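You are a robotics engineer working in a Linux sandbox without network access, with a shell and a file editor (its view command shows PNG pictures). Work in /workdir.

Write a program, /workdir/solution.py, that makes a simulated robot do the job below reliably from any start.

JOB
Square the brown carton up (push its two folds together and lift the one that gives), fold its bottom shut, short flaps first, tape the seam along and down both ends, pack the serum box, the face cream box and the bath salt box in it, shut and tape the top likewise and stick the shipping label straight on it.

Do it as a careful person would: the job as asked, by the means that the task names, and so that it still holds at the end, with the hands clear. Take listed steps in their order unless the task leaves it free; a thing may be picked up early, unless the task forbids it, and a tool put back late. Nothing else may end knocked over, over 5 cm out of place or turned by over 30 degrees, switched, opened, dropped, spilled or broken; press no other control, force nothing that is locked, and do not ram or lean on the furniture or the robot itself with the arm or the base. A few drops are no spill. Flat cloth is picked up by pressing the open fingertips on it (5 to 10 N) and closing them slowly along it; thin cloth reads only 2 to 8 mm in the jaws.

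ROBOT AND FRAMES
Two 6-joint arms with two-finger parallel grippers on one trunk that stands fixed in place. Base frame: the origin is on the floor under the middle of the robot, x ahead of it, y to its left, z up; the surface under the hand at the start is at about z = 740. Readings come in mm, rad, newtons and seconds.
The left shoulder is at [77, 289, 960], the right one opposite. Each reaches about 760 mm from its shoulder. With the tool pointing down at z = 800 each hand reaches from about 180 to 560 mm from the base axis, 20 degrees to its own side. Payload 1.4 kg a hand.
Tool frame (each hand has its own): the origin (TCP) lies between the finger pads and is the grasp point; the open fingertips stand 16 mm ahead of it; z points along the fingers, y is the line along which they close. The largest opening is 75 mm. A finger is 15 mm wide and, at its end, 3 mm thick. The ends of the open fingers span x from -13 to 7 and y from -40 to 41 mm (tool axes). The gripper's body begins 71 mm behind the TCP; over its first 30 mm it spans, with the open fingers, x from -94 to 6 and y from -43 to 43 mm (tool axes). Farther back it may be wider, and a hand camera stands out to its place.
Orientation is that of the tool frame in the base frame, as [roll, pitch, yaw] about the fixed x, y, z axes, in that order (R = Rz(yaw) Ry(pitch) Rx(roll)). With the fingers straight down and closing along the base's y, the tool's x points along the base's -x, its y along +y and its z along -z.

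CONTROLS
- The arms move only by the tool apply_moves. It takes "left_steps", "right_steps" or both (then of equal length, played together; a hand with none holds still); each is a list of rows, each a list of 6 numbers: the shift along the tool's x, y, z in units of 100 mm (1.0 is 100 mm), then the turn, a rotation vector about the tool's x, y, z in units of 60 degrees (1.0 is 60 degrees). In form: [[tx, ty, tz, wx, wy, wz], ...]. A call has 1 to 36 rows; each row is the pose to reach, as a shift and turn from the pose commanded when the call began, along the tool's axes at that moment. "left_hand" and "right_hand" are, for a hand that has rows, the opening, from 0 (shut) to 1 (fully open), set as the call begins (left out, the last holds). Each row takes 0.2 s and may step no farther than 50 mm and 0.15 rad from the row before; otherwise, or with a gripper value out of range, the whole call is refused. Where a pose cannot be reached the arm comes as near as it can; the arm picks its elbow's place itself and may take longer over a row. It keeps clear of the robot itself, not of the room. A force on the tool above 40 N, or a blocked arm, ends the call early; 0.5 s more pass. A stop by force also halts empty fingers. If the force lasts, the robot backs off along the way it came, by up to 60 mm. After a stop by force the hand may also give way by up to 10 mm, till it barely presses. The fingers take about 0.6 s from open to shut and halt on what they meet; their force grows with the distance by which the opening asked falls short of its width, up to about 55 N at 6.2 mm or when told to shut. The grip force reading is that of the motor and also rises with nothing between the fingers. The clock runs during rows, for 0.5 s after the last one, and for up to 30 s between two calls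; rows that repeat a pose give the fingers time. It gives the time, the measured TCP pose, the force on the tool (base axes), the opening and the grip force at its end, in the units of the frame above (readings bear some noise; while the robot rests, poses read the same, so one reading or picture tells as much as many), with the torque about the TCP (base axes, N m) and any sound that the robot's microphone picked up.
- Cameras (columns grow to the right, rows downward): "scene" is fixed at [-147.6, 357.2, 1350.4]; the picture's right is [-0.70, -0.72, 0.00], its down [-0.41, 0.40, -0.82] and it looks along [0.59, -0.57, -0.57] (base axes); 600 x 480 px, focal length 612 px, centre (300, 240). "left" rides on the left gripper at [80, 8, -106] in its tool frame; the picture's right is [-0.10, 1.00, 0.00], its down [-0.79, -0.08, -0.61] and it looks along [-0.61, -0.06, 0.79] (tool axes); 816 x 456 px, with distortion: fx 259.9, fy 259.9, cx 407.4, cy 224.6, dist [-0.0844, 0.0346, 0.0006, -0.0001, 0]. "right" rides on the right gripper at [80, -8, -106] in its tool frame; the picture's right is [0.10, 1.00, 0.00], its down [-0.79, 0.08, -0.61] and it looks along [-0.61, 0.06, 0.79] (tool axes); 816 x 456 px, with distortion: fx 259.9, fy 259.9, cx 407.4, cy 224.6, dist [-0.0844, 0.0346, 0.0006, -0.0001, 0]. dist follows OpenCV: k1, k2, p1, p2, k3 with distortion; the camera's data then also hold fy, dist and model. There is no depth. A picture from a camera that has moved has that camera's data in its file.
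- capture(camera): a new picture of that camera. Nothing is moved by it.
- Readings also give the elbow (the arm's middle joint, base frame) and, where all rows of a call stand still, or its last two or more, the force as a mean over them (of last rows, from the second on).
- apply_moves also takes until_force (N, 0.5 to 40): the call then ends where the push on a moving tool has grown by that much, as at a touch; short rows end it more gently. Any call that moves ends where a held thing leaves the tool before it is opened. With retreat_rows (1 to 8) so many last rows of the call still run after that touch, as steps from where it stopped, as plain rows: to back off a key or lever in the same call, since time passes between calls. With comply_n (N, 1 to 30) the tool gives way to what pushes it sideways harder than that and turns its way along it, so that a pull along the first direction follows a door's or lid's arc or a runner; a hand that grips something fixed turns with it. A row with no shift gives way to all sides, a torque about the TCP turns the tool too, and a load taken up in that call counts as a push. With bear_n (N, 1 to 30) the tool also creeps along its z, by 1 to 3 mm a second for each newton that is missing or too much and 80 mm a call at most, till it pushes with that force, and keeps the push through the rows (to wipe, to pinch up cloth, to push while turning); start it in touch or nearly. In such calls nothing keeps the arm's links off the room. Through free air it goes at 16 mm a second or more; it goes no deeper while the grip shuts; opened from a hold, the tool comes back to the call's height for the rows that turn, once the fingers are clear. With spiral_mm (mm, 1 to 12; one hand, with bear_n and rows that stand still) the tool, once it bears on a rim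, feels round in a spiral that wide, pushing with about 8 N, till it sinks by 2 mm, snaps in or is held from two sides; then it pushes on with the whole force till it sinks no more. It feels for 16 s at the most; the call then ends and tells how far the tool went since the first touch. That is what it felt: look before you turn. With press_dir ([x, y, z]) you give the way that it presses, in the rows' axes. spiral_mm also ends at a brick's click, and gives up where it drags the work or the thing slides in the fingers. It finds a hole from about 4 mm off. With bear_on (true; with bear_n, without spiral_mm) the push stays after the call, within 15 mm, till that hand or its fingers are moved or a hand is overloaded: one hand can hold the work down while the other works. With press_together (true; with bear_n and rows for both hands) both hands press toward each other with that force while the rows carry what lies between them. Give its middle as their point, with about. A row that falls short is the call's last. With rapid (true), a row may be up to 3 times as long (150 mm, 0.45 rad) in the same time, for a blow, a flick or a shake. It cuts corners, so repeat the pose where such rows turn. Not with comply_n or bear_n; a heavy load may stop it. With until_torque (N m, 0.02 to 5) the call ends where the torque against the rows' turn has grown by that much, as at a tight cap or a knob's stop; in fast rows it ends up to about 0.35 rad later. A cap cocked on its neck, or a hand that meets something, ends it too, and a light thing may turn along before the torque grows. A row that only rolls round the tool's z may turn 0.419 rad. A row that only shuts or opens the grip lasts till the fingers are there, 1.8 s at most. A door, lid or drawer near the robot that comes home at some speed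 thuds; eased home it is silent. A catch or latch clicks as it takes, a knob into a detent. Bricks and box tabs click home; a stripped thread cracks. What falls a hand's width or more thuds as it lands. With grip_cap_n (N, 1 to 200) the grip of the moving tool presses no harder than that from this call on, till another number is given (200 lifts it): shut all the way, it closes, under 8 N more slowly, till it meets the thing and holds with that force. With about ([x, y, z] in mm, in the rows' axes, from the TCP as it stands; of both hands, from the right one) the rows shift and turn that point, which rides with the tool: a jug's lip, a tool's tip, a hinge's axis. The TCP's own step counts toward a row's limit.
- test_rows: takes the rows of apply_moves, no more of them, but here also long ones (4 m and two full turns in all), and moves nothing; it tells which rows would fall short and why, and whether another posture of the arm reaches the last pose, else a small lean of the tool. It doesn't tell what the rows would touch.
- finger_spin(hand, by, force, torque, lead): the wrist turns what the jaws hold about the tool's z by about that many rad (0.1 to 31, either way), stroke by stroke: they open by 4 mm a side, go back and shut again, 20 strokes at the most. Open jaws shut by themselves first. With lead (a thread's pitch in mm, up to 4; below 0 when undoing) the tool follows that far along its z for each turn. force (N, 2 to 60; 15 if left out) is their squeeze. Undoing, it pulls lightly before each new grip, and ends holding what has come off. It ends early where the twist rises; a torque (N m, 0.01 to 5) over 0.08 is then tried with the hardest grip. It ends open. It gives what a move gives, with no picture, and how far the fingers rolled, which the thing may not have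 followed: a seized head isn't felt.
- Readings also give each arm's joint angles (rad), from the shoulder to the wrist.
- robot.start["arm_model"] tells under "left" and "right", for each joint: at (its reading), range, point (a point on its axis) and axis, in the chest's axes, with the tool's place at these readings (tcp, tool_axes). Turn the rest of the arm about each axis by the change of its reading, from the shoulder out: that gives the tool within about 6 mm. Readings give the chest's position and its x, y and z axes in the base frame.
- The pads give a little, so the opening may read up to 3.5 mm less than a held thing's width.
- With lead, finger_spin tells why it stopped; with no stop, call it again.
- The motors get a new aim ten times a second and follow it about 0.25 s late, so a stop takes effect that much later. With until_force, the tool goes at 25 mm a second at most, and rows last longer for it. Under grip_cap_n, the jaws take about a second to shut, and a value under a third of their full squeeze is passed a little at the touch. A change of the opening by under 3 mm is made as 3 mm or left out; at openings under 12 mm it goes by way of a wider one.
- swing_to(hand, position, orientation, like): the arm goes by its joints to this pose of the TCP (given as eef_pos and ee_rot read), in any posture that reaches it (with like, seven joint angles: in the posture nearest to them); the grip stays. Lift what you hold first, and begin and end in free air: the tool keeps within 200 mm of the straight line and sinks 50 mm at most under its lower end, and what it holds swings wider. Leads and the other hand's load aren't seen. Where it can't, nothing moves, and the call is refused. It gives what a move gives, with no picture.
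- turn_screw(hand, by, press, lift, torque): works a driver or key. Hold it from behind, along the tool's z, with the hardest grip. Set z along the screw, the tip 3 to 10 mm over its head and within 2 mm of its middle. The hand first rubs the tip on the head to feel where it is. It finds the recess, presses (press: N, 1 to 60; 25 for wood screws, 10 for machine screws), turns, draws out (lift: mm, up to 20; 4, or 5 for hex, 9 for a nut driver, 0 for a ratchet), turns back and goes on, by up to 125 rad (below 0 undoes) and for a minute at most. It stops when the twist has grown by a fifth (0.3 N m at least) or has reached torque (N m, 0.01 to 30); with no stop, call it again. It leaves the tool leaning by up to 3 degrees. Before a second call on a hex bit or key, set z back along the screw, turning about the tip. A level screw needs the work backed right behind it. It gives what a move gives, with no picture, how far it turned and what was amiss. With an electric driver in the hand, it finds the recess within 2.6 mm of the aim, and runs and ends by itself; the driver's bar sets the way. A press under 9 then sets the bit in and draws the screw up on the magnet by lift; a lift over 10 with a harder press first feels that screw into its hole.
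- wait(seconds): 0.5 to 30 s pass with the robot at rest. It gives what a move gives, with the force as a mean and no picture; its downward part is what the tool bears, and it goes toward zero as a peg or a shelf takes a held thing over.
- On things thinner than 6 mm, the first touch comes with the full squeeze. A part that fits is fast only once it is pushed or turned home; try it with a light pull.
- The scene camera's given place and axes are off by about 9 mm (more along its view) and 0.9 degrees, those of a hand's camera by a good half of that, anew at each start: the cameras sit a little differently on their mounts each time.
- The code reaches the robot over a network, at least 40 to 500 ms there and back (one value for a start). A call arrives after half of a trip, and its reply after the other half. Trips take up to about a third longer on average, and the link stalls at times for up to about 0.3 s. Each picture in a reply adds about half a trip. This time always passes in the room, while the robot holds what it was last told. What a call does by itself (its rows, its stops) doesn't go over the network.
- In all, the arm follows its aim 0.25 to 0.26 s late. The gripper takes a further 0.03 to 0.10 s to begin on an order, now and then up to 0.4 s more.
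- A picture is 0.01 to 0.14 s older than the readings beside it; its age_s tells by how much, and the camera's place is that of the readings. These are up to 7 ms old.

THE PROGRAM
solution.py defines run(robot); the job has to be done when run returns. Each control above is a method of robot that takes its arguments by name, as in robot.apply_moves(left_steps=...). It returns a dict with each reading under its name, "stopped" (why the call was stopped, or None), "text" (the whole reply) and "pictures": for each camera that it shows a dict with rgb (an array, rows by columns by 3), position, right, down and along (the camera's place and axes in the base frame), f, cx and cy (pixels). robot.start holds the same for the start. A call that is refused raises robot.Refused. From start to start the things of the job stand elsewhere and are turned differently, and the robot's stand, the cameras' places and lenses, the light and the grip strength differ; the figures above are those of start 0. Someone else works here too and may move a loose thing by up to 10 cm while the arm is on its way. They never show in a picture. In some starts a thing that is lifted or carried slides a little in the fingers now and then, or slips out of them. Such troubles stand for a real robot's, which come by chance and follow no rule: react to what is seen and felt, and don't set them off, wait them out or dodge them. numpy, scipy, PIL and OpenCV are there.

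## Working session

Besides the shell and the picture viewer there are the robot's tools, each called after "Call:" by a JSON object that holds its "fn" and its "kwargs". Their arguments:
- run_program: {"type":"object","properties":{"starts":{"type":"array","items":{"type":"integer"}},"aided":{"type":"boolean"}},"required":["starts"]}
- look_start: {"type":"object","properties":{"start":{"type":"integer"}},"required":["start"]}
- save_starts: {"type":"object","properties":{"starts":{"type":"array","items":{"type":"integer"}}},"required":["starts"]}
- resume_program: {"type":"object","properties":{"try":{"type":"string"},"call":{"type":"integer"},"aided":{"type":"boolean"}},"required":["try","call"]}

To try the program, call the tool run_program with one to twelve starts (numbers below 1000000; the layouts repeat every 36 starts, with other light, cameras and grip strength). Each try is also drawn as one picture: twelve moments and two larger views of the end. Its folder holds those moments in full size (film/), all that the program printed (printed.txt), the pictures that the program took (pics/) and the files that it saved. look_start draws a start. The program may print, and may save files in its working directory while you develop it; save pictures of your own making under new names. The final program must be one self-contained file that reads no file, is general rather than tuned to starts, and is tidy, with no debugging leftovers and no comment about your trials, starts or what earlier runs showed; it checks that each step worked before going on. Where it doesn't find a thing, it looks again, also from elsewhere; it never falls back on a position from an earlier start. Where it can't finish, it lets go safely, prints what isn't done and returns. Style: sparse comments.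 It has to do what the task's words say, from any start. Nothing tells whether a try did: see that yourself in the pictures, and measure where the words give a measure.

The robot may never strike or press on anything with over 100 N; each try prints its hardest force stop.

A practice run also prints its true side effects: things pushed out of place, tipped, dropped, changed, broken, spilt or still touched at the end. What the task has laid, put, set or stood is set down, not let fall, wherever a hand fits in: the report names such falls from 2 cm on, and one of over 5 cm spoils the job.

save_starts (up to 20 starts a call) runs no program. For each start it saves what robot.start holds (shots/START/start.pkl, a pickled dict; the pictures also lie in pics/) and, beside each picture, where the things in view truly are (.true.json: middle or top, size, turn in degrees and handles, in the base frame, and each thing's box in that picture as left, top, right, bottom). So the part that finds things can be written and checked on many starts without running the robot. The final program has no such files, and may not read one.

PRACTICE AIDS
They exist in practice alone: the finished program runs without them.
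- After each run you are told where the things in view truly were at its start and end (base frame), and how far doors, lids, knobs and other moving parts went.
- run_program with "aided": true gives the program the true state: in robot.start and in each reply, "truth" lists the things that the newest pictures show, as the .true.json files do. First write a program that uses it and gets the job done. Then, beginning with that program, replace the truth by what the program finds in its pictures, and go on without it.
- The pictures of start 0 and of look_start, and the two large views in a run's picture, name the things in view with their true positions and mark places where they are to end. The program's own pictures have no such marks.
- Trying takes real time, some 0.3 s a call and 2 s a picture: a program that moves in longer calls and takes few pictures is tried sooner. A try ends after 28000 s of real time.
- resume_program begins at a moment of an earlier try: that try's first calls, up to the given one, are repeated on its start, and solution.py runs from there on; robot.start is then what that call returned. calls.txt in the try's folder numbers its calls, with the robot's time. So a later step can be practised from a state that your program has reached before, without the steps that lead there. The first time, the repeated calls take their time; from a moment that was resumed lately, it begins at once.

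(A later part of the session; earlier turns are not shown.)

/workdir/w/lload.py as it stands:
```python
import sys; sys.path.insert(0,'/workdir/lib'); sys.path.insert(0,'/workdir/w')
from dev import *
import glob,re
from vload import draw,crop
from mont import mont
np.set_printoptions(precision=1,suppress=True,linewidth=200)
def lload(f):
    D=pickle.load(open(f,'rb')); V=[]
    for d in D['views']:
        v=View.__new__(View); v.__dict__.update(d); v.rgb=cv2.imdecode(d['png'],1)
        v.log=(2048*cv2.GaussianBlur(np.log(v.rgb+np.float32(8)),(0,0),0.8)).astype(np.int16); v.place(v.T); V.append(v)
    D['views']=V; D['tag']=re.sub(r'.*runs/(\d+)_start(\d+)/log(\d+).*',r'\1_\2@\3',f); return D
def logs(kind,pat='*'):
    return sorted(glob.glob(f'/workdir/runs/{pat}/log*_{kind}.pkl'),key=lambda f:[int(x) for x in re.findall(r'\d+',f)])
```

```bash
cd /workdir; cat lib/c_flaps.py lib/j_job.py lib/dev.py
```

```text
from b5_look import *


# ---------------------------------------------------------------- the flaps

FOLDER = dict(L="left", B="left", R="right", F="right")
LONG_ANGLES = np.array([20.0, 45, 65, 84])
SPREAD_ANGLES, SPREAD_PUSH = np.array([-14.0, -32, -32, -10]), np.array([3.0, 4, 4, 0])
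CREASING_PUSH = 8.0
SHORT_ANGLES, SHORT_PUSH = np.array([0.0, 25, 50, 75, 100, 128]), np.array([0, 3.2, 3.5, 3.9, 4.2, 3.8, 3.5])


class Folder(Finder):
    @property
    def stand(self):
        return self.stands[self.carton.rim]

    def flap_ways(self, hand, name, place, bends=()):
        """Ways to pinch a flap, take the carton to a place by it and there bend it through some angles."""
        c, angles = self.carton, (self.carton.angle[name], *bends)
        goal = c.at(np.r_[place, min(c.shear, 0) if bends else c.shear, c.state[4:]])
        grid = grid_of(range(-75, 76, 25) if name in "FB" else (-25, 0, 25), (52,), range(-60, 61, 15), (1, -1))
        if c.angle["L"] > 70:
            grid = np.r_[grid, grid_of((-101,), (56,), (-90, -70, -50), (1, -1))]
        T = [c.flap_grasp(name, angles[0], *grid.T)] + [goal.flap_grasp(name, a, *grid.T) for a in angles]
        off = [shifted(K @ pose([0, 0, -28]), 42 * state.flap_axes(name, a)[0]) for K, state, a in ((T[0], c, angles[0]), (T[-1], goal, angles[-1]))]
        w = Ways(self.arms[hand], np.stack([off[0], *T, off[1]], 1), 34)
        w.bonus -= 0.005 * (np.abs(grid[:, 0]) + np.abs(grid[:, 2]))[w.index]
        return w.clear("carton", c.parts(name), 12, [0, 1]).clear("flap", [c.flap(name)], 12, [1], PALM).clear("room", self.room(), 25)

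    def pinch(self, hands):
        if not all([1 < self.grip(hand, 35, 3) < 8 for hand in hands]):
            raise Failed("the flap is not in the hand")

    def lead_flaps(self, paths):
        near = {h: paths[h][0] if h in paths else resting_pose(h) for h in HANDS}
        self.approach_carton(lambda: self.travel(self.around(), dict.fromkeys(paths, 36), **near), list(paths))
        self.go(mm=15, **{h: T[1] for h, T in paths.items()})
        self.pinch(paths)
        self.go(mm=10, rad=0.06, hold=1, **{h: [shifted(T[1], 4 * Z), shifted(T[2], 4 * Z), *T[2:-1]] for h, T in paths.items()})
        self.show('led')  #D
        self.carton.state = np.r_[self.stand, self.carton.state[3:]]
        self.go(hold=2, grips=dict.fromkeys(paths, 30), options=dict(grip_cap_n=200))
        self.go(mm=22, **{h: T[-1] for h, T in paths.items()})

    def shift(self):
        """Slides the standing carton to its place by one of its long flaps."""
        w = max((self.flap_ways(h, k, self.stand) for h in HANDS for k in "FB"), key=lambda w: w.score()[0])
        self.lead_flaps({w.arm.hand: w.best()})

    def centre(self, margin=lambda c: 1.0, far=48):
        """Shifts the carton back to its stand if it has strayed far, or to where the arms have little margin."""
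        def fine():
            off = strayed(self.carton.state, self.stand) + 1.5 * abs(self.carton.yaw - self.stand[2])
            return off < 14 or off < far and margin(self.carton) > 0.25

        self.persist(self.shift, self.track, fine, 3, lambda: margin(self.carton) > 0)

    def reach_flaps(self, grips, goals):
        goals = {FOLDER[k]: T for k, T in goals.items()}
        self.approach_carton(lambda: self.travel(self.around(), grips, **goals), HANDS)

    def spread_long(self):
        """Both hands bend the long flaps outward, so that the short ones pass between them."""
        ways = lambda: [self.flap_ways(FOLDER[k], k, self.stand, (-17, -35, -35, -12)) for k in "BF"]
        self.centre(lambda c: min(w.margin() for w in ways()), 110)
        self.lead_flaps(dict(zip(HANDS, best_pair(*ways(), (0, 1, 2)))))
        self.carton.angle.update(F=-12.0, B=-12.0)
        self.carton.state = np.r_[self.stand, min(self.carton.shear, 5), self.carton.state[4:]]

    def finger_ways(self, c):
        """Ways for a finger of the left hand to come down inside its short flap and push it outward."""
        angles = np.r_[[np.clip(c.angle["L"], 0, 12) + 10] * 2, SPREAD_ANGLES]
        d, n = c.flap_axes("L", angles)
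        T = fingertip_paths(c.hinge("L")[0] + 60 * d - 2 * n, -n, facing=-0.5 - angles[0] / 150)
        T[:, 0, :3, 3] += 36 * Z + 5 * c.u
        w = Ways(self.left, T)
        w.bonus -= w.T[:, 0, 2, 2]
        return w.slope([c.flap("L", angles[3])], [3], 0.2).clear("carton", c.parts("L"), 15).clear("room", self.room(), 25)

    def spread_short(self):
        """The right hand bends a short flap outward while the left pushes the other, so that a hand fits into the carton."""
        ways = lambda c: [self.finger_ways(c), self.flap_ways("right", "R", c.state[:3], tuple(SPREAD_ANGLES))]
        self.centre(lambda c: min(w.margin() for w in ways(c)))
        c = self.carton
        L, R = best_pair(*ways(c), (0, 1, 2))
        self.reach_flaps(dict(left=0, right=36), dict(L=L[0], R=R[0]))
        self.go(mm=15, left=L[1], right=R[1])
        self.pinch(["right"])
        push = np.outer(SPREAD_PUSH, c.u)
        self.go(mm=10, rad=0.06, rows=2, left=list(zip(L[2:], -push)), right=list(zip(R[3:-1], push)))
        self.show('spread')  #D
        c.angle.update(L=-11.0, R=-11.0)
        self.ungrip("right", 30, 2)
        self.go(mm=22, left=L[0], right=R[-1])

    def short_ways(self, c):
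        grid = grid_of((-12, 0, 12, 24, 36), (-8, 0, 8, 16), (-12, -6, 0, 6, 12), (-14, 0, 14), (-34, -24))
        first, final, pitch, twist, aside = grid.T
        ways = []
        for name in "LR":
            at, out, _ = c.hinge(name)
            d, n = c.flap_axes(name, np.r_[min(c.angle[name], 0), SHORT_ANGLES[1:]])
            lean = first[:, None] + (final - first)[:, None] * SHORT_ANGLES / SHORT_ANGLES[-1]
            R = rot(Z, twist)[:, None] @ rot(np.cross(Z, out), lean) @ rot(out, pitch)[:, None] @ frame(-Z, -c.across)
            outward = np.sign(R[0, 0, :, 1] @ out)
            tips = np.tile(at + 55 * d + 3.5 * n, (len(grid), 1, 1))
            tips[:, -1] = at - 15 * out - 38 * Z - 29 * outward * R[:, -1, :, 1]
            w = Ways(self.arms[FOLDER[name]], pose(tips + aside[:, None, None] * c.across - R @ (TIP - 39 * outward * Y), R), 75)
            w.bonus -= 0.01 * (np.abs(twist) + np.abs(final) + 2 * np.maximum(-first, 0))[w.index]
            ways.append(w.clear("flaps", [c.flap(k, -12) for k in "FB"], 14).clear("room", self.room(), 25, [0, -1]))
        return ways

    def fold_short(self):
        """Each open hand bends a short flap in with its inner finger, then pinches it toward its wall."""
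        c = self.carton
        paths = {k: np.insert(T, -1, blend(T[-2], T[-1], 0.6), 0) for k, T in zip("LR", best_pair(*self.short_ways(c), (-3, -2)))}
        normals = {k: c.flap_axes(k, np.r_[SHORT_ANGLES, SHORT_ANGLES[-1]])[1] for k in paths}
        keys = {FOLDER[k]: list(zip(T, -SHORT_PUSH[:, None] * normals[k])) for k, T in paths.items()}
        self.reach_flaps(dict.fromkeys(HANDS, 75), {k: shifted(T[0], 22 * normals[k][0]) for k, T in paths.items()})
        self.go(mm=12, **{h: k[:-1] for h, k in keys.items()})
        self.show('partly')  #D
        c.angle.update(L=52.0, R=52.0)
        # In a skewed carton the flaps catch on the long walls.
        if max((arm.at - arm.goal)[2, 3] for arm in self.arms.values()) < 21:
            self.go(mm=12, **{h: [k[-1], (k[-1][0], -2 * Z)] for h, k in keys.items()})
            self.show('in')  #D
            self.go(grips=dict.fromkeys(HANDS, 17), hold=5, options=dict(grip_cap_n=200))
            self.show('pinched')  #D
            c.angle.update({k: 91.0 if self.arms[FOLDER[k]].opening < 28 else 72.0 for k in paths})
            with contextlib.suppress(Stopped):
                self.go(grips=dict.fromkeys(HANDS, 75), hold=2)
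        self.go(**{FOLDER[k]: [T[-3], shifted(T[1], 40 * Z)] for k, T in paths.items()})

    def long_ways(self, c, name):
        """The left hand takes a long flap by its near end and rolls it in."""
        tilt, flip = grid_of((4, 8, 12, 16, 22, 30), (1, -1)).T
        angles = np.r_[c.angle[name], np.maximum(LONG_ANGLES, c.angle[name] + 2)]
        T = np.stack([c.flap_grasp(name, a, -103, 61, tilt - 90, flip) for a in angles], 1)
        w = Ways(self.left, np.concatenate([T[:, :1] @ pose([0, 0, -50]), T], 1), 4)
        w.margins["reach"] = w.margins["reach"] + 0.7
        return w.clear("flap", [c.flap("F" if name == "B" else "B")], 20).clear("room", self.room(), 25).pressing(-CREASING_PUSH * Z, slice(2, None))

    def fold_long(self, name):
        """Creases a long flap; the hand bears down on it, so that the carton neither slides nor tips."""
        c = self.carton
        near, *T = self.long_ways(c, name).best()
        self.approach_carton(lambda: self.reach("left", near, 36), ["left"])
        self.go(mm=15, left=T[0])
        self.grip("left", 45, 3)
        self.show('flap held')  #D
        self.go(mm=12, rad=0.1, left=[(T[0], -6 * Z)] + [(K, self.left.bearable(K, -CREASING_PUSH * Z)) for K in T[1:]])
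        self.call("wait", seconds=5)
        self.show('creased')  #D
        self.go(mm=12, left=[(T[-2], -5 * Z), (T[-3], -2 * Z)])
        c.angle[name] = 44.0
        self.ungrip("left", 24, 1, left=T[-3])
        self.go(mm=20, left=T[-3] @ pose([0, 0, -50]))

    def folded(self, names, least):
        return min(self.carton.angle[k] for k in names) > least

    def open_wide(self, names):
        act = self.spread_long if names == "BF" else self.spread_short
        self.persist(act, self.track, lambda: max(self.carton.angle[k] for k in names) < -3, 3,
                     lambda: max(self.carton.angle[k] for k in names) < 4)

    def fold_flaps(self):
        def short():
            self.open_wide("BF")
            self.centre(lambda c: min(w.margin() for w in self.short_ways(c)))
            self.fold_short()

        def long(name):
            self.centre(lambda c: self.long_ways(c, name).margin())
            self.fold_long(name)

        self.persist(short, self.track, lambda: self.folded("LR", 80))
        for name in "BF":
            self.persist(lambda: long(name), self.track, lambda: self.folded(name, 40), 3, lambda: self.folded(name, 33))
from i_label import *


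# ---------------------------------------------------------------- the job

class Job(Labeller):
    carried = None

    def pack_all(self):
        for name in PACKED:
            self.pack(name)

    def steps(self):
        return [("finding the things", self.survey),
                ("squaring the carton up", self.square_up),
                ("folding its bottom shut", self.fold_flaps),
                ("taping its bottom", self.tape),
                ("turning it upright", self.turn_over),
                ("packing the boxes", self.pack_all),
                ("folding its top shut", self.fold_flaps),
                ("taping its top", self.tape),
                ("sticking the label on", self.label)]

    def tidy_up(self):
        """Sets down what the hands hold, puts the gun back and takes the hands away."""
        chores = [("setting the box down", lambda: self.carried and self.box_check(self.carried[1])),
                  ("laying the tape gun down", lambda: len(self.right.held) and (self.back_off(), self.drop_check())),
                  ("putting the tape gun back", lambda: hasattr(self, "gun_home") and self.return_gun()),
                  ("clearing the hands", lambda: self.travel(self.around(), **{h: resting_pose(h) for h in HANDS}))]
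        return [name for name, chore in chores if not self.works(name, chore)]

    def works(self, name, step):
        try:
            trace('=====', name)  #D
            step()
            return True
        except Exception as why:
            import traceback; isinstance(why, Failed) or print(traceback.format_exc())  #D
            print(f"{name} failed: {why}")
            return False

    def run(self):
        steps = self.steps()
        while steps and self.works(*steps[0]):
            steps.pop(0)
        if steps:
            self.works("letting go", self.withdraw)
        undone = [name for name, _ in steps] + self.tidy_up()
        print("not done: " + ", ".join(undone) if undone else "done")


def run(robot):
    Job(robot).run()
"""Development-only helpers: logging, truth comparison, dry runs."""
import sys, pickle, time, os, zlib
sys.path.insert(0,'/workdir/w')
from j_job import *
np.set_printoptions(precision=1,suppress=True,linewidth=200)
TRUE={"flat carton":("brown carton",0),"gun":("red tape gun",0),"label":("shipping label",90),**{n:(n,0) for n in SIZES}}
R1=lambda x: np.round(np.asarray(x,float),1).tolist()
R0=lambda x: np.round(np.asarray(x,float)).astype(int).tolist()
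class Dev(Job):
    fallback=False; n=0; t=0; G=np.eye(4); truth={}; nview=0
    def __init__(s,robot):
        super().__init__(robot); s.all_truth={t['name']:t for t in robot.start.get('truth',[])}; s.t0=time.time()
    def logged(s,step=None):
        out,sys.stdout=sys.stdout,open('log.txt','w',buffering=1)
        try: (step or s.run)()
        except BaseException:
            import traceback; print(traceback.format_exc())
        finally: sys.stdout=out
        L=[l for l in open('log.txt').read().split('\n') if any(k in l for k in ('failed','RETRY','MOVED','AGAIN','done','Error'))]
        print(f'calls {s.n} t {s.t} truth used',open('log.txt').read().count('TRUTH USED'),*[l.strip()[:70] for l in L[-5:]],sep=' | ')
    def resume(s,state):
        s.__dict__.update(pickle.load(open('/workdir/runs/'+state+'.pkl','rb'))); s.n=int(state.split('state')[1])
        s.robot.start['pictures']=pickle.load(open('/workdir/shots/%d/start.pkl'%(int(re.search(r'start(\d+)',state)[1])%36),'rb'))['pictures']
        for a in s.arms.values(): a.__dict__.setdefault('gripping',False)
        return s
    def call(s,name,**args):
        r=super().call(name,**args); s.n+=1; s.t=r.get('t',s.t)
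        if r.get('truth'): s.truth={**s.truth,**{t['name']:t for t in r['truth']}}; s.all_truth.update(s.truth)
        extra=[l for l in r['text'].split('\n') if l and not l.startswith(('left_','right_','chest','t:','stops so far','stopped')) and 'allow a turn' not in l and name!='capture']
        extra=[e for e in extra if not e.startswith('heard: rip')]
        if r['stopped'] or extra: print('   #',s.n,r['stopped'] or '',*[e[:160] for e in extra],flush=True)
        return r
    def works(s,name,step):
        print(f'[{s.n}] t={s.t} real={time.time()-s.t0:.0f} cpu={time.process_time():.0f}',end=''); s.save(); return super().works(name,step)
    def save(s):
        if not isinstance(s,Dry): pickle.dump({k:v for k,v in s.__dict__.items() if k not in('robot',)},open(f'state{s.n}.pkl','wb'))
    def look(s,*hands):
        s.truth={}; return super().look(*hands)
    def log(s,kind,views,**more):
        V=[]
        for v in views:
            d=copy.copy(v.__dict__); d['png']=cv2.imencode('.png',d.pop('rgb'))[1]; d.pop('log'); d.pop('free'); V.append(d)
        pickle.dump(dict(kind=kind,views=V,truth=s.truth,G=s.G,things=s.things(),places=s.places,carton=s.carton,**more),open(f'log{s.n}_{kind}.pkl','wb')); s.save()
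    def true_place(s,name,truth=None):
        n,d=TRUE[name]; t=(truth or s.truth).get(n)
        if t: return np.r_[put(s.G,t['centre'])[:2],t['yaw']+d+bearing(s.G[:,0])]
    def surveyed(s,found,views):
        N=[n for n in found if s.true_place(n,s.all_truth) is not None and n!='gun' and is_sure(n,*found[n][1:])]
        if len(N)>1:
            A=np.array([s.true_place(n,s.all_truth)[:2] for n in N]); B=np.array([found[n][0][:2] for n in N]); a,b=A-A.mean(0),B-B.mean(0)
            th=np.degrees(np.arctan2((a[:,0]*b[:,1]-a[:,1]*b[:,0]).sum(),(a*b).sum()))
            s.G=pose(np.r_[B.mean(0),0],rot(Z,th))@pose(np.r_[-A.mean(0),0]); print('    gauge',R0(B.mean(0)-A.mean(0)),R1(th),'edge',s.edge)
        for n,f in found.items():
            t=s.true_place(n,s.all_truth); print('   ',n,R0(f[0]),None if t is None else R1(np.r_[(f[0]-t)[:2],wrap(f[0][2]-t[2],SHAPES[n].period)]),np.round(f[1:],2).tolist())
        s.truth=s.all_truth; s.log('survey',views,edge=s.edge,clutter=s.clutter)
    def spotted(s,name,views,span,turn,p,marks,close=False):
        t=s.true_place(name); s.log('spot',views,name=name,span=span,turn=turn,p=p,marks=marks,true=t); e=None
        if t is not None: e=np.r_[(p-t)[:2],wrap(p[2]-t[2],SHAPES[name].period)]
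        print(f'[{s.n}] spot',name,span,R0(p),'err',None if e is None else R0(e),np.round(marks,2).tolist(),flush=True)
        if s.fallback and not close and e is not None and (np.abs(e*[1,1,2]).max()>14 or not is_sure(name,*marks)) and np.abs(t-s.places[name])[:2].max()<span:
            print('    TRUTH USED'); return p-e,(1,99,1)
        return p,marks
    def true_carton(s,c=None):
        c=c or s.carton; T=s.truth; end='bottom' if c.rim>900 else 'top'
        fl={k:T.get(f'brown carton {k} {end} flap') for k in('left','right','front','back')}; fl={k:t for k,t in fl.items() if t}
        lg=[k for k in('front','back') if k in fl]; sh=[k for k in('left','right') if k in fl]
        if not lg or not sh or len(lg)+len(sh)<3: return None
        piv={k:put(s.G,t['pivot']) for k,t in fl.items()}; ax={k:spun(s.G,t['axis']) for k,t in fl.items()}
        mid=np.mean([piv[k] for k in (lg if len(lg)==2 else sh)],0)
        u=unit(piv['left']-piv['right']) if len(sh)==2 else unit(ax[lg[0]]); u=u*np.sign(u@c.u); yaw=bearing(u); v=heading(yaw+90)
        lying=abs(ax[sh[0]][2])>.3; up=Z if lying else v
        w=unit(piv['front']-piv['back']) if len(lg)==2 else unit(ax[sh[0]]); w=w*np.sign(w@up); shear=np.degrees(np.arcsin(w@u))
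        ang=dict(c.angle)
        for k in sh: ang['R' if (piv[k]-mid)@u>0 else 'L']=fl[k]['now']
        for k in lg: ang['B' if (piv[k]-mid)@up>0 else 'F']=fl[k]['now']
        if lying!=isinstance(c,Lying): print('    TRUE lying',lying); return None
        if lying: mid=mid+(50.5 if len(lg)==2 else 46.5)*v-76.7*w
        elif abs(mid[2]-c.rim)>12: print('    TRUE rim',mid[2]); return None
        return np.r_[mid[:2],yaw,shear,[ang[k] for k in 'LRFB']]
    def tracked(s,views,span,turn,fits):
        c,share,count=max(fits,key=lambda f:f[1]); p=c.state; t=s.true_carton(c); k=c
        for k in [f[0] for f in fits if t is None and type(f[0])!=type(c)][:1]: t=s.true_carton(k)
        s.log('track',views,span=span,turn=turn,p=p,marks=(share,count),true=t,found=c,kind_true=k)
        print(f'[{s.n}] t={s.t} track',type(c).__name__,R0(p),'err',None if t is None else R0(p-t),round(share,2),count,len(fits),flush=True)
        if s.fallback and t is not None and (np.abs((p-t)*[1,1,2,2,.6,.6,.7,.7]).max()>14 or k is not c):
            print('    TRUTH USED'); return k.at(t),1,99
        return c,share,count
    def tape_seen(s,views,seam,ends):
        print(f'[{s.n}] TAPE',np.round([seam,*ends],2).tolist(),flush=True); s.log('tape',views,p=s.carton.state,true=None)
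    def confirmed(s,views,p,share,count):
        t=s.true_carton(); s.log('confirm',views,p=p,marks=(share,count),true=t)
        print(f'[{s.n}] confirm',R0((p-s.carton.state)[:3]),round(share,2),count,'true',None if t is None else R0((t-s.carton.state)[:3]),flush=True)
    def show(s,tag=''):
        o=f'[{s.n}] t={s.t} {tag}'
        for h,a in s.arms.items():
            o+=f' | {h[0]} p={R0(a.at[:3,3])} e={R0(a.at[:3,3]-a.goal[:3,3])}/{np.degrees(apart(a.at,a.goal)[1]):.0f} W={R0(a.exerted())} o={a.opening}'
        print(o.replace(', ',','),flush=True)
    def roller(s,tag):
        c=s.carton; d=put(s.right.at,s.right.lever)-c.point(0,0); G=s.right.at@inv(s.grasp)
        print(f'[{s.n}] {tag} roller',round(d@c.u),round(d@c.v),round(d[2]),'beta',round(np.degrees(np.arctan2(-G[2,0],G[:3,0]@c.u))),'skew',round(np.degrees(np.arcsin(G[:3,2]@c.u))),round(np.degrees(np.arcsin(G[2,2]))),'F',R0(s.right.exerted()@np.c_[c.u,c.v,Z]),flush=True)
        if -150<d@c.u<-100 and d[2]<-5 or 100<d@c.u<140 and -35<d[2]<-5:
            s.truth={}
            for cam in ('scene','right'): s.call('capture',camera=cam)
            g=s.truth.get('red tape gun'); t=s.true_carton()
            print('      truly',None if t is None else R0((t-c.state)[:3]),'rim',[x['pivot'][2] for k,x in s.truth.items() if 'flap' in k and ('front' in k or 'back' in k) and x['pivot'][2]>c.rim-20],'gun',g and (R0((put(s.G,g['centre'])-G[:3,3])@G[:3,:3]),g['tilt'],g['foot_top_z']),flush=True)
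class Stub:
    class Refused(Exception): pass
    def __init__(s): s.start=pickle.load(open('/workdir/shots/19/start.pkl','rb'))
class Dry(Dev):
    """no robot: the arms arrive where they're told and the things stay as believed"""
    quiet=True
    def call(s,name,**args):
        s.n+=1
        if name=='apply_moves':
            k=max(len(v) for kk,v in args.items() if kk.endswith('_steps')); s.t=round(s.t+k*.2+.9,1)
            for a in s.arms.values():
                a.q=a.aim; a.opening=a.width
            if s.right.width==0 and s.fake: s.right.opening=s.fake
            if s.left.width==0 and s.fake: s.left.opening=s.fake
        return {'stopped':None,'text':'heard: rip, snap','pictures':{}}
    fake=0
    def pick(s,hand,name,grasp): s.fake=SIZES[name][1]; super().pick(hand,name,grasp); s.fake=0
    def pinch(s,p): s.fake=3; super().pinch(p); s.fake=0
    def take_gun(s,*g): s.fake=22; super().take_gun(*g); s.fake=0
    def look(s,*hands): s.t+=.5*len(hands); s.nview+=len(hands); return []
    def spot(s,*a,**k): return True
    def glimpse(s,n,*h): s.look(*h); return True
    def track(s,*o,**k): s.sight(corners(*s.carton.bulk()[0],22),**k)
    def check_tape(s): s.track(rise=50,swings=(0,100)); s.taped=True; d=(s.right.goal@s.right.mount)[:3,3]-s.carton.point(0,0); print('    eye',R0([d@s.carton.u,d@s.carton.v,d[2]]))
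    def track_squared(s): s.track()
    def approach_carton(s,go,hands): go(); s.look(*hands)
    def find_label(s): s.sight(corners(*s.carton.bulk()[0],0),rise=70); s.label_place=np.r_[s.carton.point(0,37)[:2],s.carton.yaw]
    def show(s,tag=''): pass
    def roller(s,tag): pass
    def survey(s):
        D=pickle.load(open(f'/workdir/w/layout{s.layout}.pkl','rb')); s.places=dict(D['T']); s.edge=D['edge']; s.clutter=D['cl']+[box([500,{0:-944,1:-854,9:-794,17:-896,30:-797,32:-860}.get(int(s.layout),-980)-100,900],np.eye(3),[800,100,700])]
        s.places['label'][2]=wrap(s.places['label'][2],180)
        s.travel(UNSEEN,**{h:fk(h,SURVEY[-1]) for h in HANDS})
    def curve(s,*a,**k):
        Q,short=super().curve(*a,**k)
        if short>8: print('    CURVE short',round(float(short)),sys._getframe(2).f_code.co_name,sys._getframe(3).f_code.co_name,sys._getframe(4).f_code.co_name)
        return Q,short
if __name__=='__main__':
    for k in sys.argv[1:]:
        print('######## layout',k); j=Dry(Stub()); j.layout=k; j.run(); print('views',j.nview,'calls',j.n,'t',j.t)
```

```bash
cd /workdir; cat w/lat.py; python w/lat.py 101 | cut -c1-230; ls runs | tail -30; ls runs/101_start116 | grep -v "^log[0-9]\|^state"
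```

```text
import sys,re,glob,numpy as np
for d in sorted(sum([glob.glob(f'/workdir/runs/{p}_start*') for p in sys.argv[1:]],[])):
    L=open(d+'/log.txt').read().split('\n'); yaw=-45; out=''
    for i,l in enumerate(L):
        m=re.search(r'track \w+ \[(-?\d+), (-?\d+), (-?\d+)',l)
        if m: yaw=int(m[3])
        if ' held | ' in l and 'flap held' not in l:
            if out: print(out)
            out=d.split('/')[-1].replace('_start',':')[4:]+' '+re.search(r'e=(\S+)/',l)[1]
        m=re.search(r'roller (\S+) (\S+) (\S+)',l)
        if m:
            u,v,z=map(int,m.groups()); s='r'*l.count('rip')+'S'*l.count('snap')
            t=re.search(r'truly \[(.*?)\].*gun (?:\(\[(.*?)\])?',L[i+1])
            if t:
                dx,dy,dw=map(int,t[1].split(',')); a=np.radians(yaw); cv=-dx*np.sin(a)+dy*np.cos(a)+u*np.radians(dw); gz=int(t[2].split(',')[2])-29 if t[2] else 0
                out+=f' | {u},{z}: {v}{-gz:+d}{-cv:+.0f}={v-gz-cv:.0f}{s}'
            elif 20<u<100: out+=f' | ov {v}{s}'
        if 'TAPE' in l: out+=' '+l.split('TAPE')[1].replace(' ','')
    print(out)
110 [-3,0,-2] | 117,-21: 0-6+1=-5r | ov 1rr | -144,-14: 2-2+1=1rrrrr | -125,-11: -6-1+2=-5r | -123,-77: -3+0+4=1r [1.0,1.0,1.0]
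110 [0,0,-2] | 112,-29: 29-53+2=-22 | 110,-13: 17-54+2=-35 [0.02,0.17,0.0]
110 [-6,4,-2] [0.02,0.17,0.0]
110 [-3,5,-2] | 122,-20: 5-3+4=6rrS | ov 0rr | -139,-14: -1+2+4=5rrrrr | -120,-12: -12+4+6=-2r | -120,-77: -4+4+6=6rrS [1.0,1.0,1.0]
111 [0,-2,-1] | 117,-21: 2-3-1=-2r | ov 2r | -148,-13: 2+2-1=3rrrr | -123,-13: -8+3+1=-4r | -121,-77: 0+3+3=6r [1.0,1.0,1.0]
111 [-2,-3,-1] | 120,-18: 6+0+1=7rrS | ov 0r | -143,-14: 1+6+1=8rrrrr | -124,-13: -8+6+1=-1r | -123,-78: -4+7+1=4rrS [1.0,1.0,1.0]
112 [5,3,1] | 120,-21: 4-3+9=10r | ov 0 | -142,-14: 1+0+13=14S | -117,-9: -14+1+15=2 | -117,-80: -3+3+15=15 [0.07,0.0,0.0]
112 [4,15,-3] | 123,-15: 6-4+23=25 [0.07,0.0,0.67]
112 [4,5,1] | 124,-17: 1-2+4=3r | ov 0r | -139,-15: 0+0+2=2rrrrr | -116,-8: -12+2+6=-4r | -114,-77: -4+2+7=5r [0.83,1.0,1.0]
112 [-2,2,-1] | 124,-20: 6-2-4=0rrS | ov -1rr | -138,-13: 0+2+1=3rrrr | -118,-13: -10+4-0=-6r | -119,-80: -2+4-0=2rrS [1.0,1.0,1.0]
113 [-6,1,-4] | 127,-20: 2-1+0=1r | ov -2rS | -135,-13: -1+3+0=2rrrr | -116,-13: -7+3+1=-3r | -116,-78: -1+5+1=5r [0.95,1.0,1.0]
113 [-6,3,-4] | 125,-23: 2+1-1=2rrS | ov -1rr | -136,-12: 0+7-1=6rrrrr | -118,-12: -8+7-0=-1r | -118,-77: 1+8-1=8rrS [1.0,1.0,1.0]
114 [0,0,0] | 118,-22: 1-5+4=0r | ov 3rS | -142,-13: 2+0-0=2rrrrr | -126,-11: -3+0+4=1r | -126,-77: 1+0+6=7r [0.98,1.0,0.83]
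114 [-1,-1,-2] | 118,-21: 5-5+1=1rrS | ov 0rr | -142,-12: 0+1+1=2rrrrr | -126,-13: -3+1-0=-2r | -127,-77: -1+2-0=1rrS [0.95,1.0,1.0]
116 [1,-3,2] | 119,-23: 1-7+2=-4r | ov 2rS | -142,-13: 2-1+2=3rrrrr | -122,-11: -5-2+3=-4r | -122,-77: 2+0+4=6r [0.9,1.0,1.0]
116 [-1,-1,0] | 120,-21: 4-6-1=-3rrS | ov 1r [0.24,0.17,1.0]
116 [-15,1,0] | 128,-21: 2-5-4=-7rrS | ov 1rS | -135,-13: 0+0-9=-9rrS | -115,-12: -8+0-9=-17 | -115,-77: 0+2-9=-7rrS [0.52,0.67,1.0]
123 [-3,0,-1] | 120,-21: 1-6+0=-5r | ov 3rr | -141,-13: 0-1+1=-0rrrrr | -123,-11: -6-2+4=-4r | -123,-77: 0-1+4=3r [0.93,1.0,1.0]
123 [-4,0,-2] | 120,-20: 5-5+1=1rrS | ov 1rr | -142,-13: 1+0+1=2rrrrr | -126,-12: -6+0+1=-5r | -125,-78: -1+1+1=1rrS [0.86,1.0,1.0]
128 [2,-3,0] | 122,-21: 4-6+1=-1r | ov -1rr | -141,-13: 1+1+1=3rrrr | -119,-13: -9+2+1=-6r | -118,-79: -3+2+3=2r [1.0,1.0,0.33]
128 [-13,3,-1] | 124,-17: 3-5-4=-6r | ov 0rr | -139,-13: 1+1-8=-6rrrr | -118,-13: -8+1-5=-12r | -116,-78: -3+1-5=-7r [1.0,1.0,1.0]
128 [-2,-2,-1] | 121,-21: 6-6+1=1rrS | ov 0rr | -139,-14: 0+1+1=2rrrr | -122,-14: -8+2+1=-5r | -123,-80: -1+3+1=3rrS [0.79,1.0,1.0]
131 [-1,1,-3] | 122,-23: 0-3-0=-3r | ov 0rr | -141,-12: 1+3-0=4rrrr | -121,-11: -7+3+1=-3r | -119,-78: -3+3+2=2r [1.0,1.0,1.0]
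131 [-3,2,-3] | 122,-20: 5-3+1=3rrS | ov -2rr | -139,-12: 1+2+1=4rrrr | -121,-14: -9+3+1=-5r | -121,-79: -4+3+1=-0rrS [0.93,1.0,1.0]
137 [-2,0,-2] | 121,-18: 5-1+1=5rr | ov -2rS | -139,-13: 0+4+2=6rrrr | -120,-10: -10+4+3=-3r | -120,-78: -2+5+3=6r [0.88,1.0,1.0]
137 [-4,2,-3] | 120,-21: 4-1-1=2rrS | ov -2rS | -142,-12: 1+3-1=3rrrrr | -121,-11: -9+5+1=-3r | -120,-79: -1+6+1=6rrS [0.9,1.0,0.83]
148 [1,-4,-2] | 119,-21: 4-5-1=-2r | ov -2rr | -143,-13: 1-2-1=-2rrrr | -123,-11: -9-1+0=-10r | -121,-79: -4+1+1=-2r [0.88,1.0,0.83]
148 [0,5,-2] | 119,-19: 7-2-4=1rrS | ov -1rS | -141,-15: 0+1+1=2rrrr | -122,-13: -11+2-0=-9r | -122,-79: -4+4-0=-0rrS [0.98,1.0,0.67]
149 [-3,6,-10] | 120,-21: 2-16+5=-9r | ov 1rr | -142,-12: 1-7+1=-5rrrrr | -120,-11: -8-7+1=-14 | -118,-79: -2-5+1=-6r [0.94,1.0,1.0]
149 [-6,1,-9] | 118,-20: 5-12+5=-2rrS | ov 0rr | -145,-14: -3-3+5=-1rrrr | -125,-12: -10-3+4=-9r | -126,-78: -1-1+4=2rrS [1.0,1.0,1.0]
099_start51
099_start57
099_start65
099_start71
099_start76
099_start87
100_start108
100_start109
100_start110
100_start111
100_start112
100_start113
100_start114
100_start115
100_start116
100_start117
100_start118
100_start119
101_start110
101_start111
101_start112
101_start113
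101_start114
101_start116
101_start123
101_start128
101_start131
101_start137
101_start148
101_start149
calls.txt
film
film.png
log.txt
pics
printed.txt
solution.py
```

```bash
cd /workdir; cat w/t_unroll.py; grep -nE "TAPE|RETRY|failed|MOVED|AGAIN|not done|blocked|thud|Error" runs/101_*/log.txt | cut -c1-170
```

```text
from lload import *
def unroll(v,c):
    ss,vs=np.arange(-215,215,.6),np.arange(-80,80,.6)
    u=np.clip(ss,-114,114); down=np.abs(ss)-np.abs(u)
    P=c.point(0,0,1)+u[None,:,None]*c.u-vs[:,None,None]*c.v-down[None,:,None]*Z
    im=pick_pixels(v.rgb,v.project(P))[...,::-1].copy(); im[~v.shows(P,c.model(c.state)[1])]//=4
    for d in (-164,-114,0,114,164): im[:10,int((d+215)/.6)]=255
    return cv2.convertScaleAbs(im,alpha=1.25)
if __name__=='__main__':
    ims=[];lab=[]
    for f in [f for p in sys.argv[1:] for f in (glob.glob('/workdir/runs/'+p) if 'pkl' in p else logs('tape',p))]:
        D=lload(f); c=Sealed(D['p'],D['carton'].rim)
        for v in D['views'][:2]: ims.append(unroll(v,c)[::2,::2].copy() if 'half' in os.environ else unroll(v,c)); lab.append(D['tag'][4:])
    mont(ims,4 if 'half' in os.environ else 2,'a.png',1.0,lab)
runs/101_start110/log.txt:107:[180] TAPE [1.0, 1.0, 1.0]
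runs/101_start110/log.txt:205:    RETRY the tape does not take
runs/101_start110/log.txt:210:[342] TAPE [0.02, 0.17, 0.0]
runs/101_start110/log.txt:214:    MOVED the gun has moved
runs/101_start110/log.txt:224:    RETRY stopped in row 5 (right hand): the held thing left the tool; the commanded pose is now the measured one
runs/101_start110/log.txt:231:[369] TAPE [0.02, 0.17, 0.0]
runs/101_start110/log.txt:257:[409] TAPE [1.0, 1.0, 1.0]
runs/101_start111/log.txt:105:[180] TAPE [1.0, 1.0, 1.0]
runs/101_start111/log.txt:221:[366] TAPE [1.0, 1.0, 1.0]
runs/101_start112/log.txt:106:    RETRY stopped in row 7 (left hand): the force on the tool passed its limit at 40 N (the readings are from after the stop); the commanded
runs/101_start112/log.txt:111:[186] TAPE [0.07, 0.0, 0.0]
runs/101_start112/log.txt:129:    RETRY the tape does not take
runs/101_start112/log.txt:134:[224] TAPE [0.07, 0.0, 0.67]
runs/101_start112/log.txt:160:[264] TAPE [0.83, 1.0, 1.0]
runs/101_start112/log.txt:270:[439] TAPE [1.0, 1.0, 1.0]
runs/101_start113/log.txt:112:[181] TAPE [0.95, 1.0, 1.0]
runs/101_start113/log.txt:235:[379] TAPE [1.0, 1.0, 1.0]
runs/101_start114/log.txt:112:[183] TAPE [0.98, 1.0, 0.83]
runs/101_start114/log.txt:228:[365] TAPE [0.95, 1.0, 1.0]
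runs/101_start116/log.txt:109:[183] TAPE [0.9, 1.0, 1.0]
runs/101_start116/log.txt:214:   # 349 stopped in row 6 (left hand): the arm was blocked (hand on something outside); the commanded pose is now the measured one
runs/101_start116/log.txt:215:    RETRY stopped in row 6 (left hand): the arm was blocked (hand on something outside); the commanded pose is now the measured one
runs/101_start116/log.txt:216:breaking off: stopped in row 6 (left hand): the arm was blocked (hand on something outside); the commanded pose is now the measured one
runs/101_start116/log.txt:221:[363] TAPE [0.24, 0.17, 1.0]
runs/101_start116/log.txt:248:[403] TAPE [0.52, 0.67, 1.0]
runs/101_start123/log.txt:114:[191] TAPE [0.93, 1.0, 1.0]
runs/101_start123/log.txt:168:    RETRY the face cream box is not in the hand
runs/101_start123/log.txt:246:[398] TAPE [0.86, 1.0, 1.0]
runs/101_start128/log.txt:112:[191] TAPE [1.0, 1.0, 0.33]
runs/101_start128/log.txt:138:[231] TAPE [1.0, 1.0, 1.0]
runs/101_start128/log.txt:176:    MOVED the bath salt box has moved
runs/101_start128/log.txt:260:[415] TAPE [0.79, 1.0, 1.0]
runs/101_start131/log.txt:108:[180] TAPE [1.0, 1.0, 1.0]
runs/101_start131/log.txt:218:[352] TAPE [0.93, 1.0, 1.0]
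runs/101_start137/log.txt:104:[173] TAPE [0.88, 1.0, 1.0]
runs/101_start137/log.txt:143:    MOVED the bath salt box had to be slid
runs/101_start137/log.txt:225:[358] TAPE [0.9, 1.0, 0.83]
runs/101_start148/log.txt:114:[190] TAPE [0.88, 1.0, 0.83]
runs/101_start148/log.txt:153:    RETRY the bath salt box is not in the hand
runs/101_start148/log.txt:243:[382] TAPE [0.98, 1.0, 0.67]
runs/101_start149/log.txt:112:[183] TAPE [0.94, 1.0, 1.0]
runs/101_start149/log.txt:180:    MOVED the serum box has moved
runs/101_start149/log.txt:245:[390] TAPE [1.0, 1.0, 1.0]
```

```bash
cd /workdir/w; python t_unroll.py '101_start113' '101_start114' '101_start137' '101_start148' 2>&1 | tail -3; cat ends.py | head -30; cat ../runs/101_start137/printed.txt | tail -30 | cut -c1-600
```

```text
import sys,re,glob
for d in sorted(sum([glob.glob(f'/workdir/runs/{p}_start*') for p in sys.argv[1:]],[])):
    L=open(d+'/log.txt').read().split('\n')
    for i,l in enumerate(L):
        if ' beside | ' in l:
            R=[x for x in L[i+1:i+12] if 'roller' in x][:4]
            T=[x for x in L[i+1:i+40] if 'TAPE' in x][:1]
            K=[x for x in L[i+1:i+40] if ' track ' in x][:1]
            h=re.search(r'l p=\[(.*?)\] e=(\S+) W=(\S+) o=(\S+)',l)
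            def f(x):
                m=re.search(r'roller (\S+) (\S+) (\S+) .*F (.*)',x); return ' '.join(m.groups()[:3])+m[4].replace(' ','')+'r'*x.count('rip')+('S' if 'snap' in x else '')
            print(d.split('/')[-1].replace('_start',':'),h[1].split(',')[2],h[3],'|',' | '.join(f(x) for x in R[:3]),'S' if len(R)>3 and 'snap' in R[3] else '-',*[t.split('TAPE')[1].replace(' ','') for t in T])
calls 403 t 967.6 truth used | 0 | MOVED the bath salt box had to be slid | done
```

View /workdir/w/a.png

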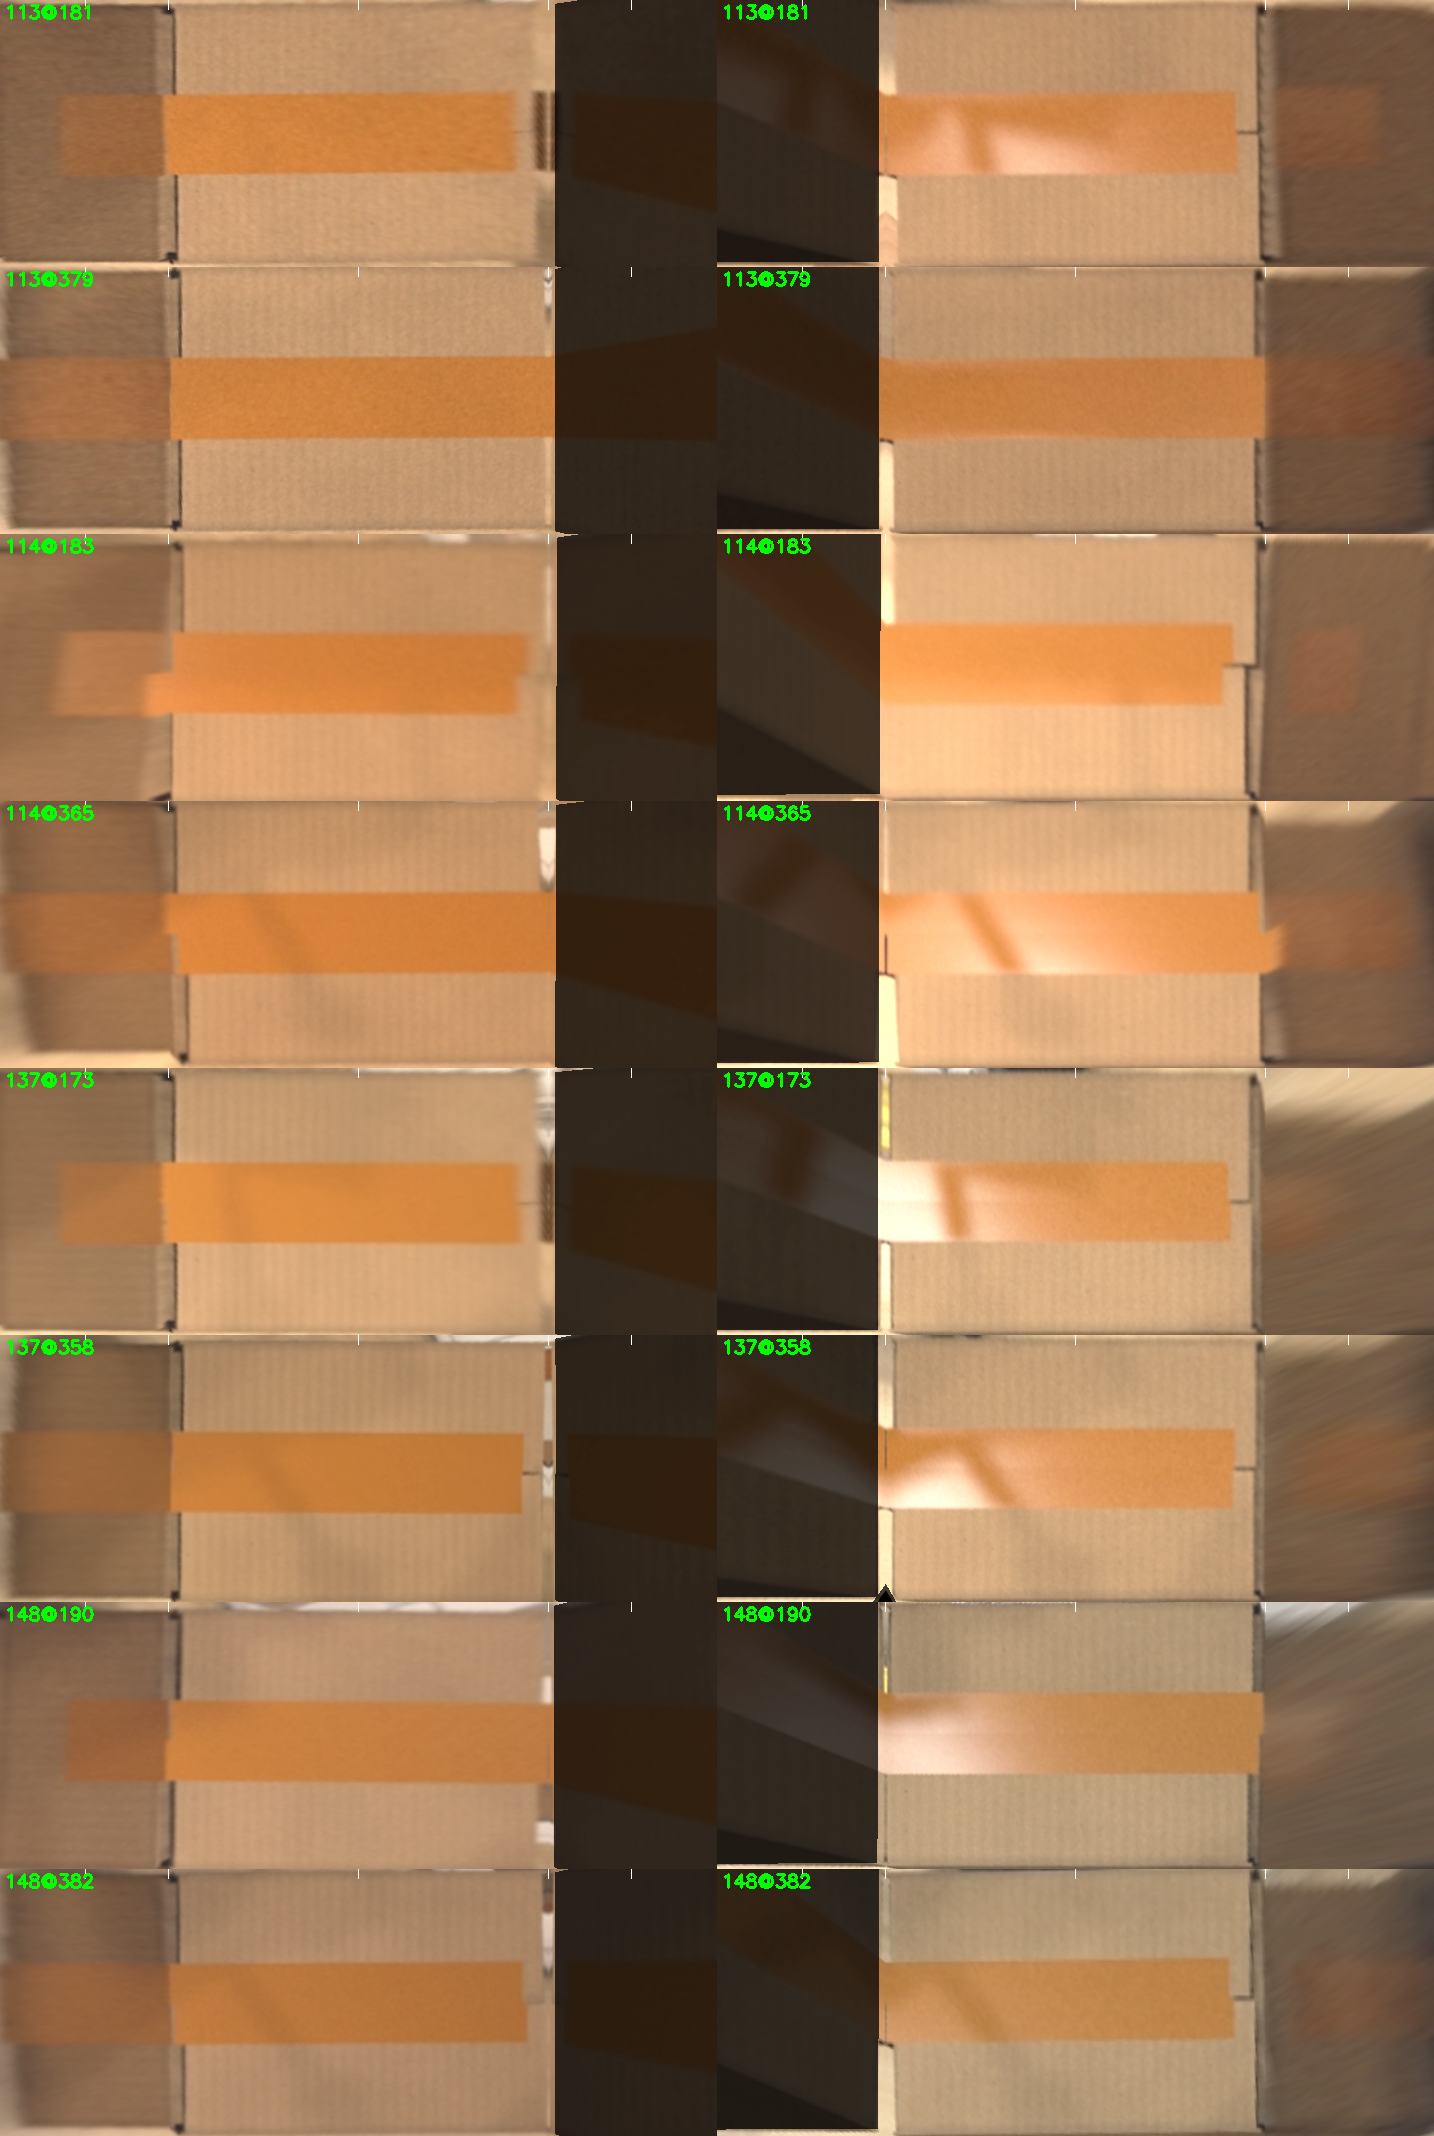

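```bash
cd /workdir; ls old | head -50; cat w/rolls.py; grep -n "over=" -A2 old/*.py old/*/*.py 2>/dev/null | cut -c1-260 | head -40; sed -n 88,112p runs/101_start137/log.txt | cut -c1-220
```

```text
final_v1.py
lib_1340
import sys,re,glob
for d in sorted(sum([glob.glob(f'/workdir/runs/{p}_start*') for p in sys.argv[1:]],[])):
    L=open(d+'/log.txt').read().split('\n')
    for i,l in enumerate(L):
        if ' held | ' in l and 'flap held' not in l:
            R=[x for x in L[i+1:i+9] if 'roller' in x][:4]
            h=re.search(r'l p=\[(.*?)\] e=(\S+) W=(\S+) o=(\S+)',l)
            hw=re.search(r'e=(\S+) W=(\S+)',L[i-1])
            f=lambda x: ' '.join(re.search(r'roller (\S+) (\S+) (\S+)',x).groups())+('s' if 'snap' in x else '')
            print(d[-11:].strip('/'),h[1].split(',')[2],hw[1],h[2],h[3],'|',' | '.join(f(x) for x in R))
old/final_v1.py:1570:                over=[(125.5, -10, 85, -1.5, -1), (125, 7, 85, -1, -1), (120, 20, 85, -0.5, -0.5), (108, 20, 85, -0.5, 0), (99, 16, 85, -0.5, 1),
old/final_v1.py-1571-                      (88, 14, 85, -0.5, 4), (72, 14, 86, -0.5, 6.5), (45, 15, 88, -0.5, 8)],
old/final_v1.py-1572-                along=[(5, 15, 78, 0, 8), (-30, 15, 68, 0, 8), (-65, 15, 54, 0, 8), (-100, 15, 42, 0, 7), (-110, 15, 40, 0, 5), (-120, 15, 39, -1, 2.5),
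--
old/lib_1340/d_tape.py:82:                    over=[(124, 9, 85, -3, -1.5), (119, 18, 85, -1, -1), (106, 18, 85, -0.5, 0), (100, 15, 85, -0.5, 5), (45, 15, 88, -0.5, 8)],
old/lib_1340/d_tape.py-83-                    along=[(-30, 15, 70, 0, 8), (-100, 15, 44, 0, 7), (-110, 15, 42, 0, 5), (-120, 15, 42, -1, 2.5), (-132, 13, 42, -1, 0)],
old/lib_1340/d_tape.py-84-                    off=[(-133, -8, 41, 0, 0)],
      truly [-3, 1, 0] rim [917.0, 917.0] gun ([-1, 1, 30], 91, [887.0, 1206.0])
   # 149  heard: snap, rip
[149] heard: snap, rip roller 45 -2 10 beta 88 skew -1 0 F [-1, 0, -7]
[152] t=377.1 beside | l p=[462,-158,927] e=[-1,1,-5]/1 W=[0,0,-11] o=0.0 | r p=[503,-292,1125] e=[0,-2,-3]/1 W=[-1,0,-8] o=21.8
[154] heard: rip, rip, rip, rip roller -139 0 -13 beta 37 skew 0 0 F [0, 0, 1]
      truly [-3, 0, 0] rim [917.0, 917.0] gun ([-3, -1, 25], 90, [889.0, 1174.0])
[157] heard: rip roller -120 -10 -10 beta 35 skew -1 1 F [6, 2, -1]
      truly [-1, 0, 1] rim [917.0, 917.0] gun ([-5, -2, 25], 89, [890.0, 1171.0])
[160] heard: rip roller -120 -2 -78 beta 37 skew 0 1 F [6, 1, -1]
      truly [-1, 0, 1] rim [917.0, 917.0] gun ([-4, -2, 24], 90, [823.0, 1108.0])
   # 163  heard: snap
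[163] heard: snap roller -166 1 25 beta 60 skew 0 0 F [0, 0, 0]
[170] spot gun 50 [359, -680, 20] err [3, -1, 1] [0.7, 42.0, 0.58]
    way left l:reac1.5,trun16.2,othe4.6,room5.3
    way right r:reac1.9,trun16.2,othe6.3,room5.0
[173] t=417.1 track Sealed [455, -249, -45, 0, 90, 90, 90, 90] err [3, -2, 0, 0, -7, -7, -1, -1] 0.72 148 1
[173] TAPE [0.88, 1.0, 1.0]
[173] t=417.1 real=922 cpu=63    ===== turning it upright
    lying [440.0, -270.0, -65.0] 1.2
    way left l:reac1.2,trun3.0,near1.4,corn1.7,slop1.3,room2.0
    way right r:reac1.2,trun14.9,near0.7,corn2.1,slop0.8,room0.8
[176] confirm [-1, 0, 0] 0.53 117 true [-3, 2, 0]
[178] t=425.7 pinch | l p=[333,-194,874] e=[2,1,3]/0 W=[4,-6,-1] o=0.0 | r p=[497,-378,862] e=[-1,3,-3]/0 W=[-5,3,1] o=0.0
[179] t=431.7 lying | l p=[385,-157,881] e=[0,-2,2]/1 W=[3,-5,0] o=0.0 | r p=[476,-388,877] e=[-2,2,-1]/1 W=[-2,4,0] o=0.0
    way left l:reac1.4,trun16.2,othe2.8,room5.7
```

```bash
cd /workdir; cat w/stub.py; python w/rolls.py 09 2>/dev/null | cut -c1-200 | head -5; for r in 093 094 095 096 097 098 099; do ls -d runs/${r}_* 2>/dev/null | wc -l; done; grep -l "get over the edge" runs/*/log.txt | head -20
```

```text
import sys; sys.path.insert(0,'/workdir/lib')
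from dev import *
def run(robot):
    Dev(robot).logged()
12
12
12
1
1
1
12
```

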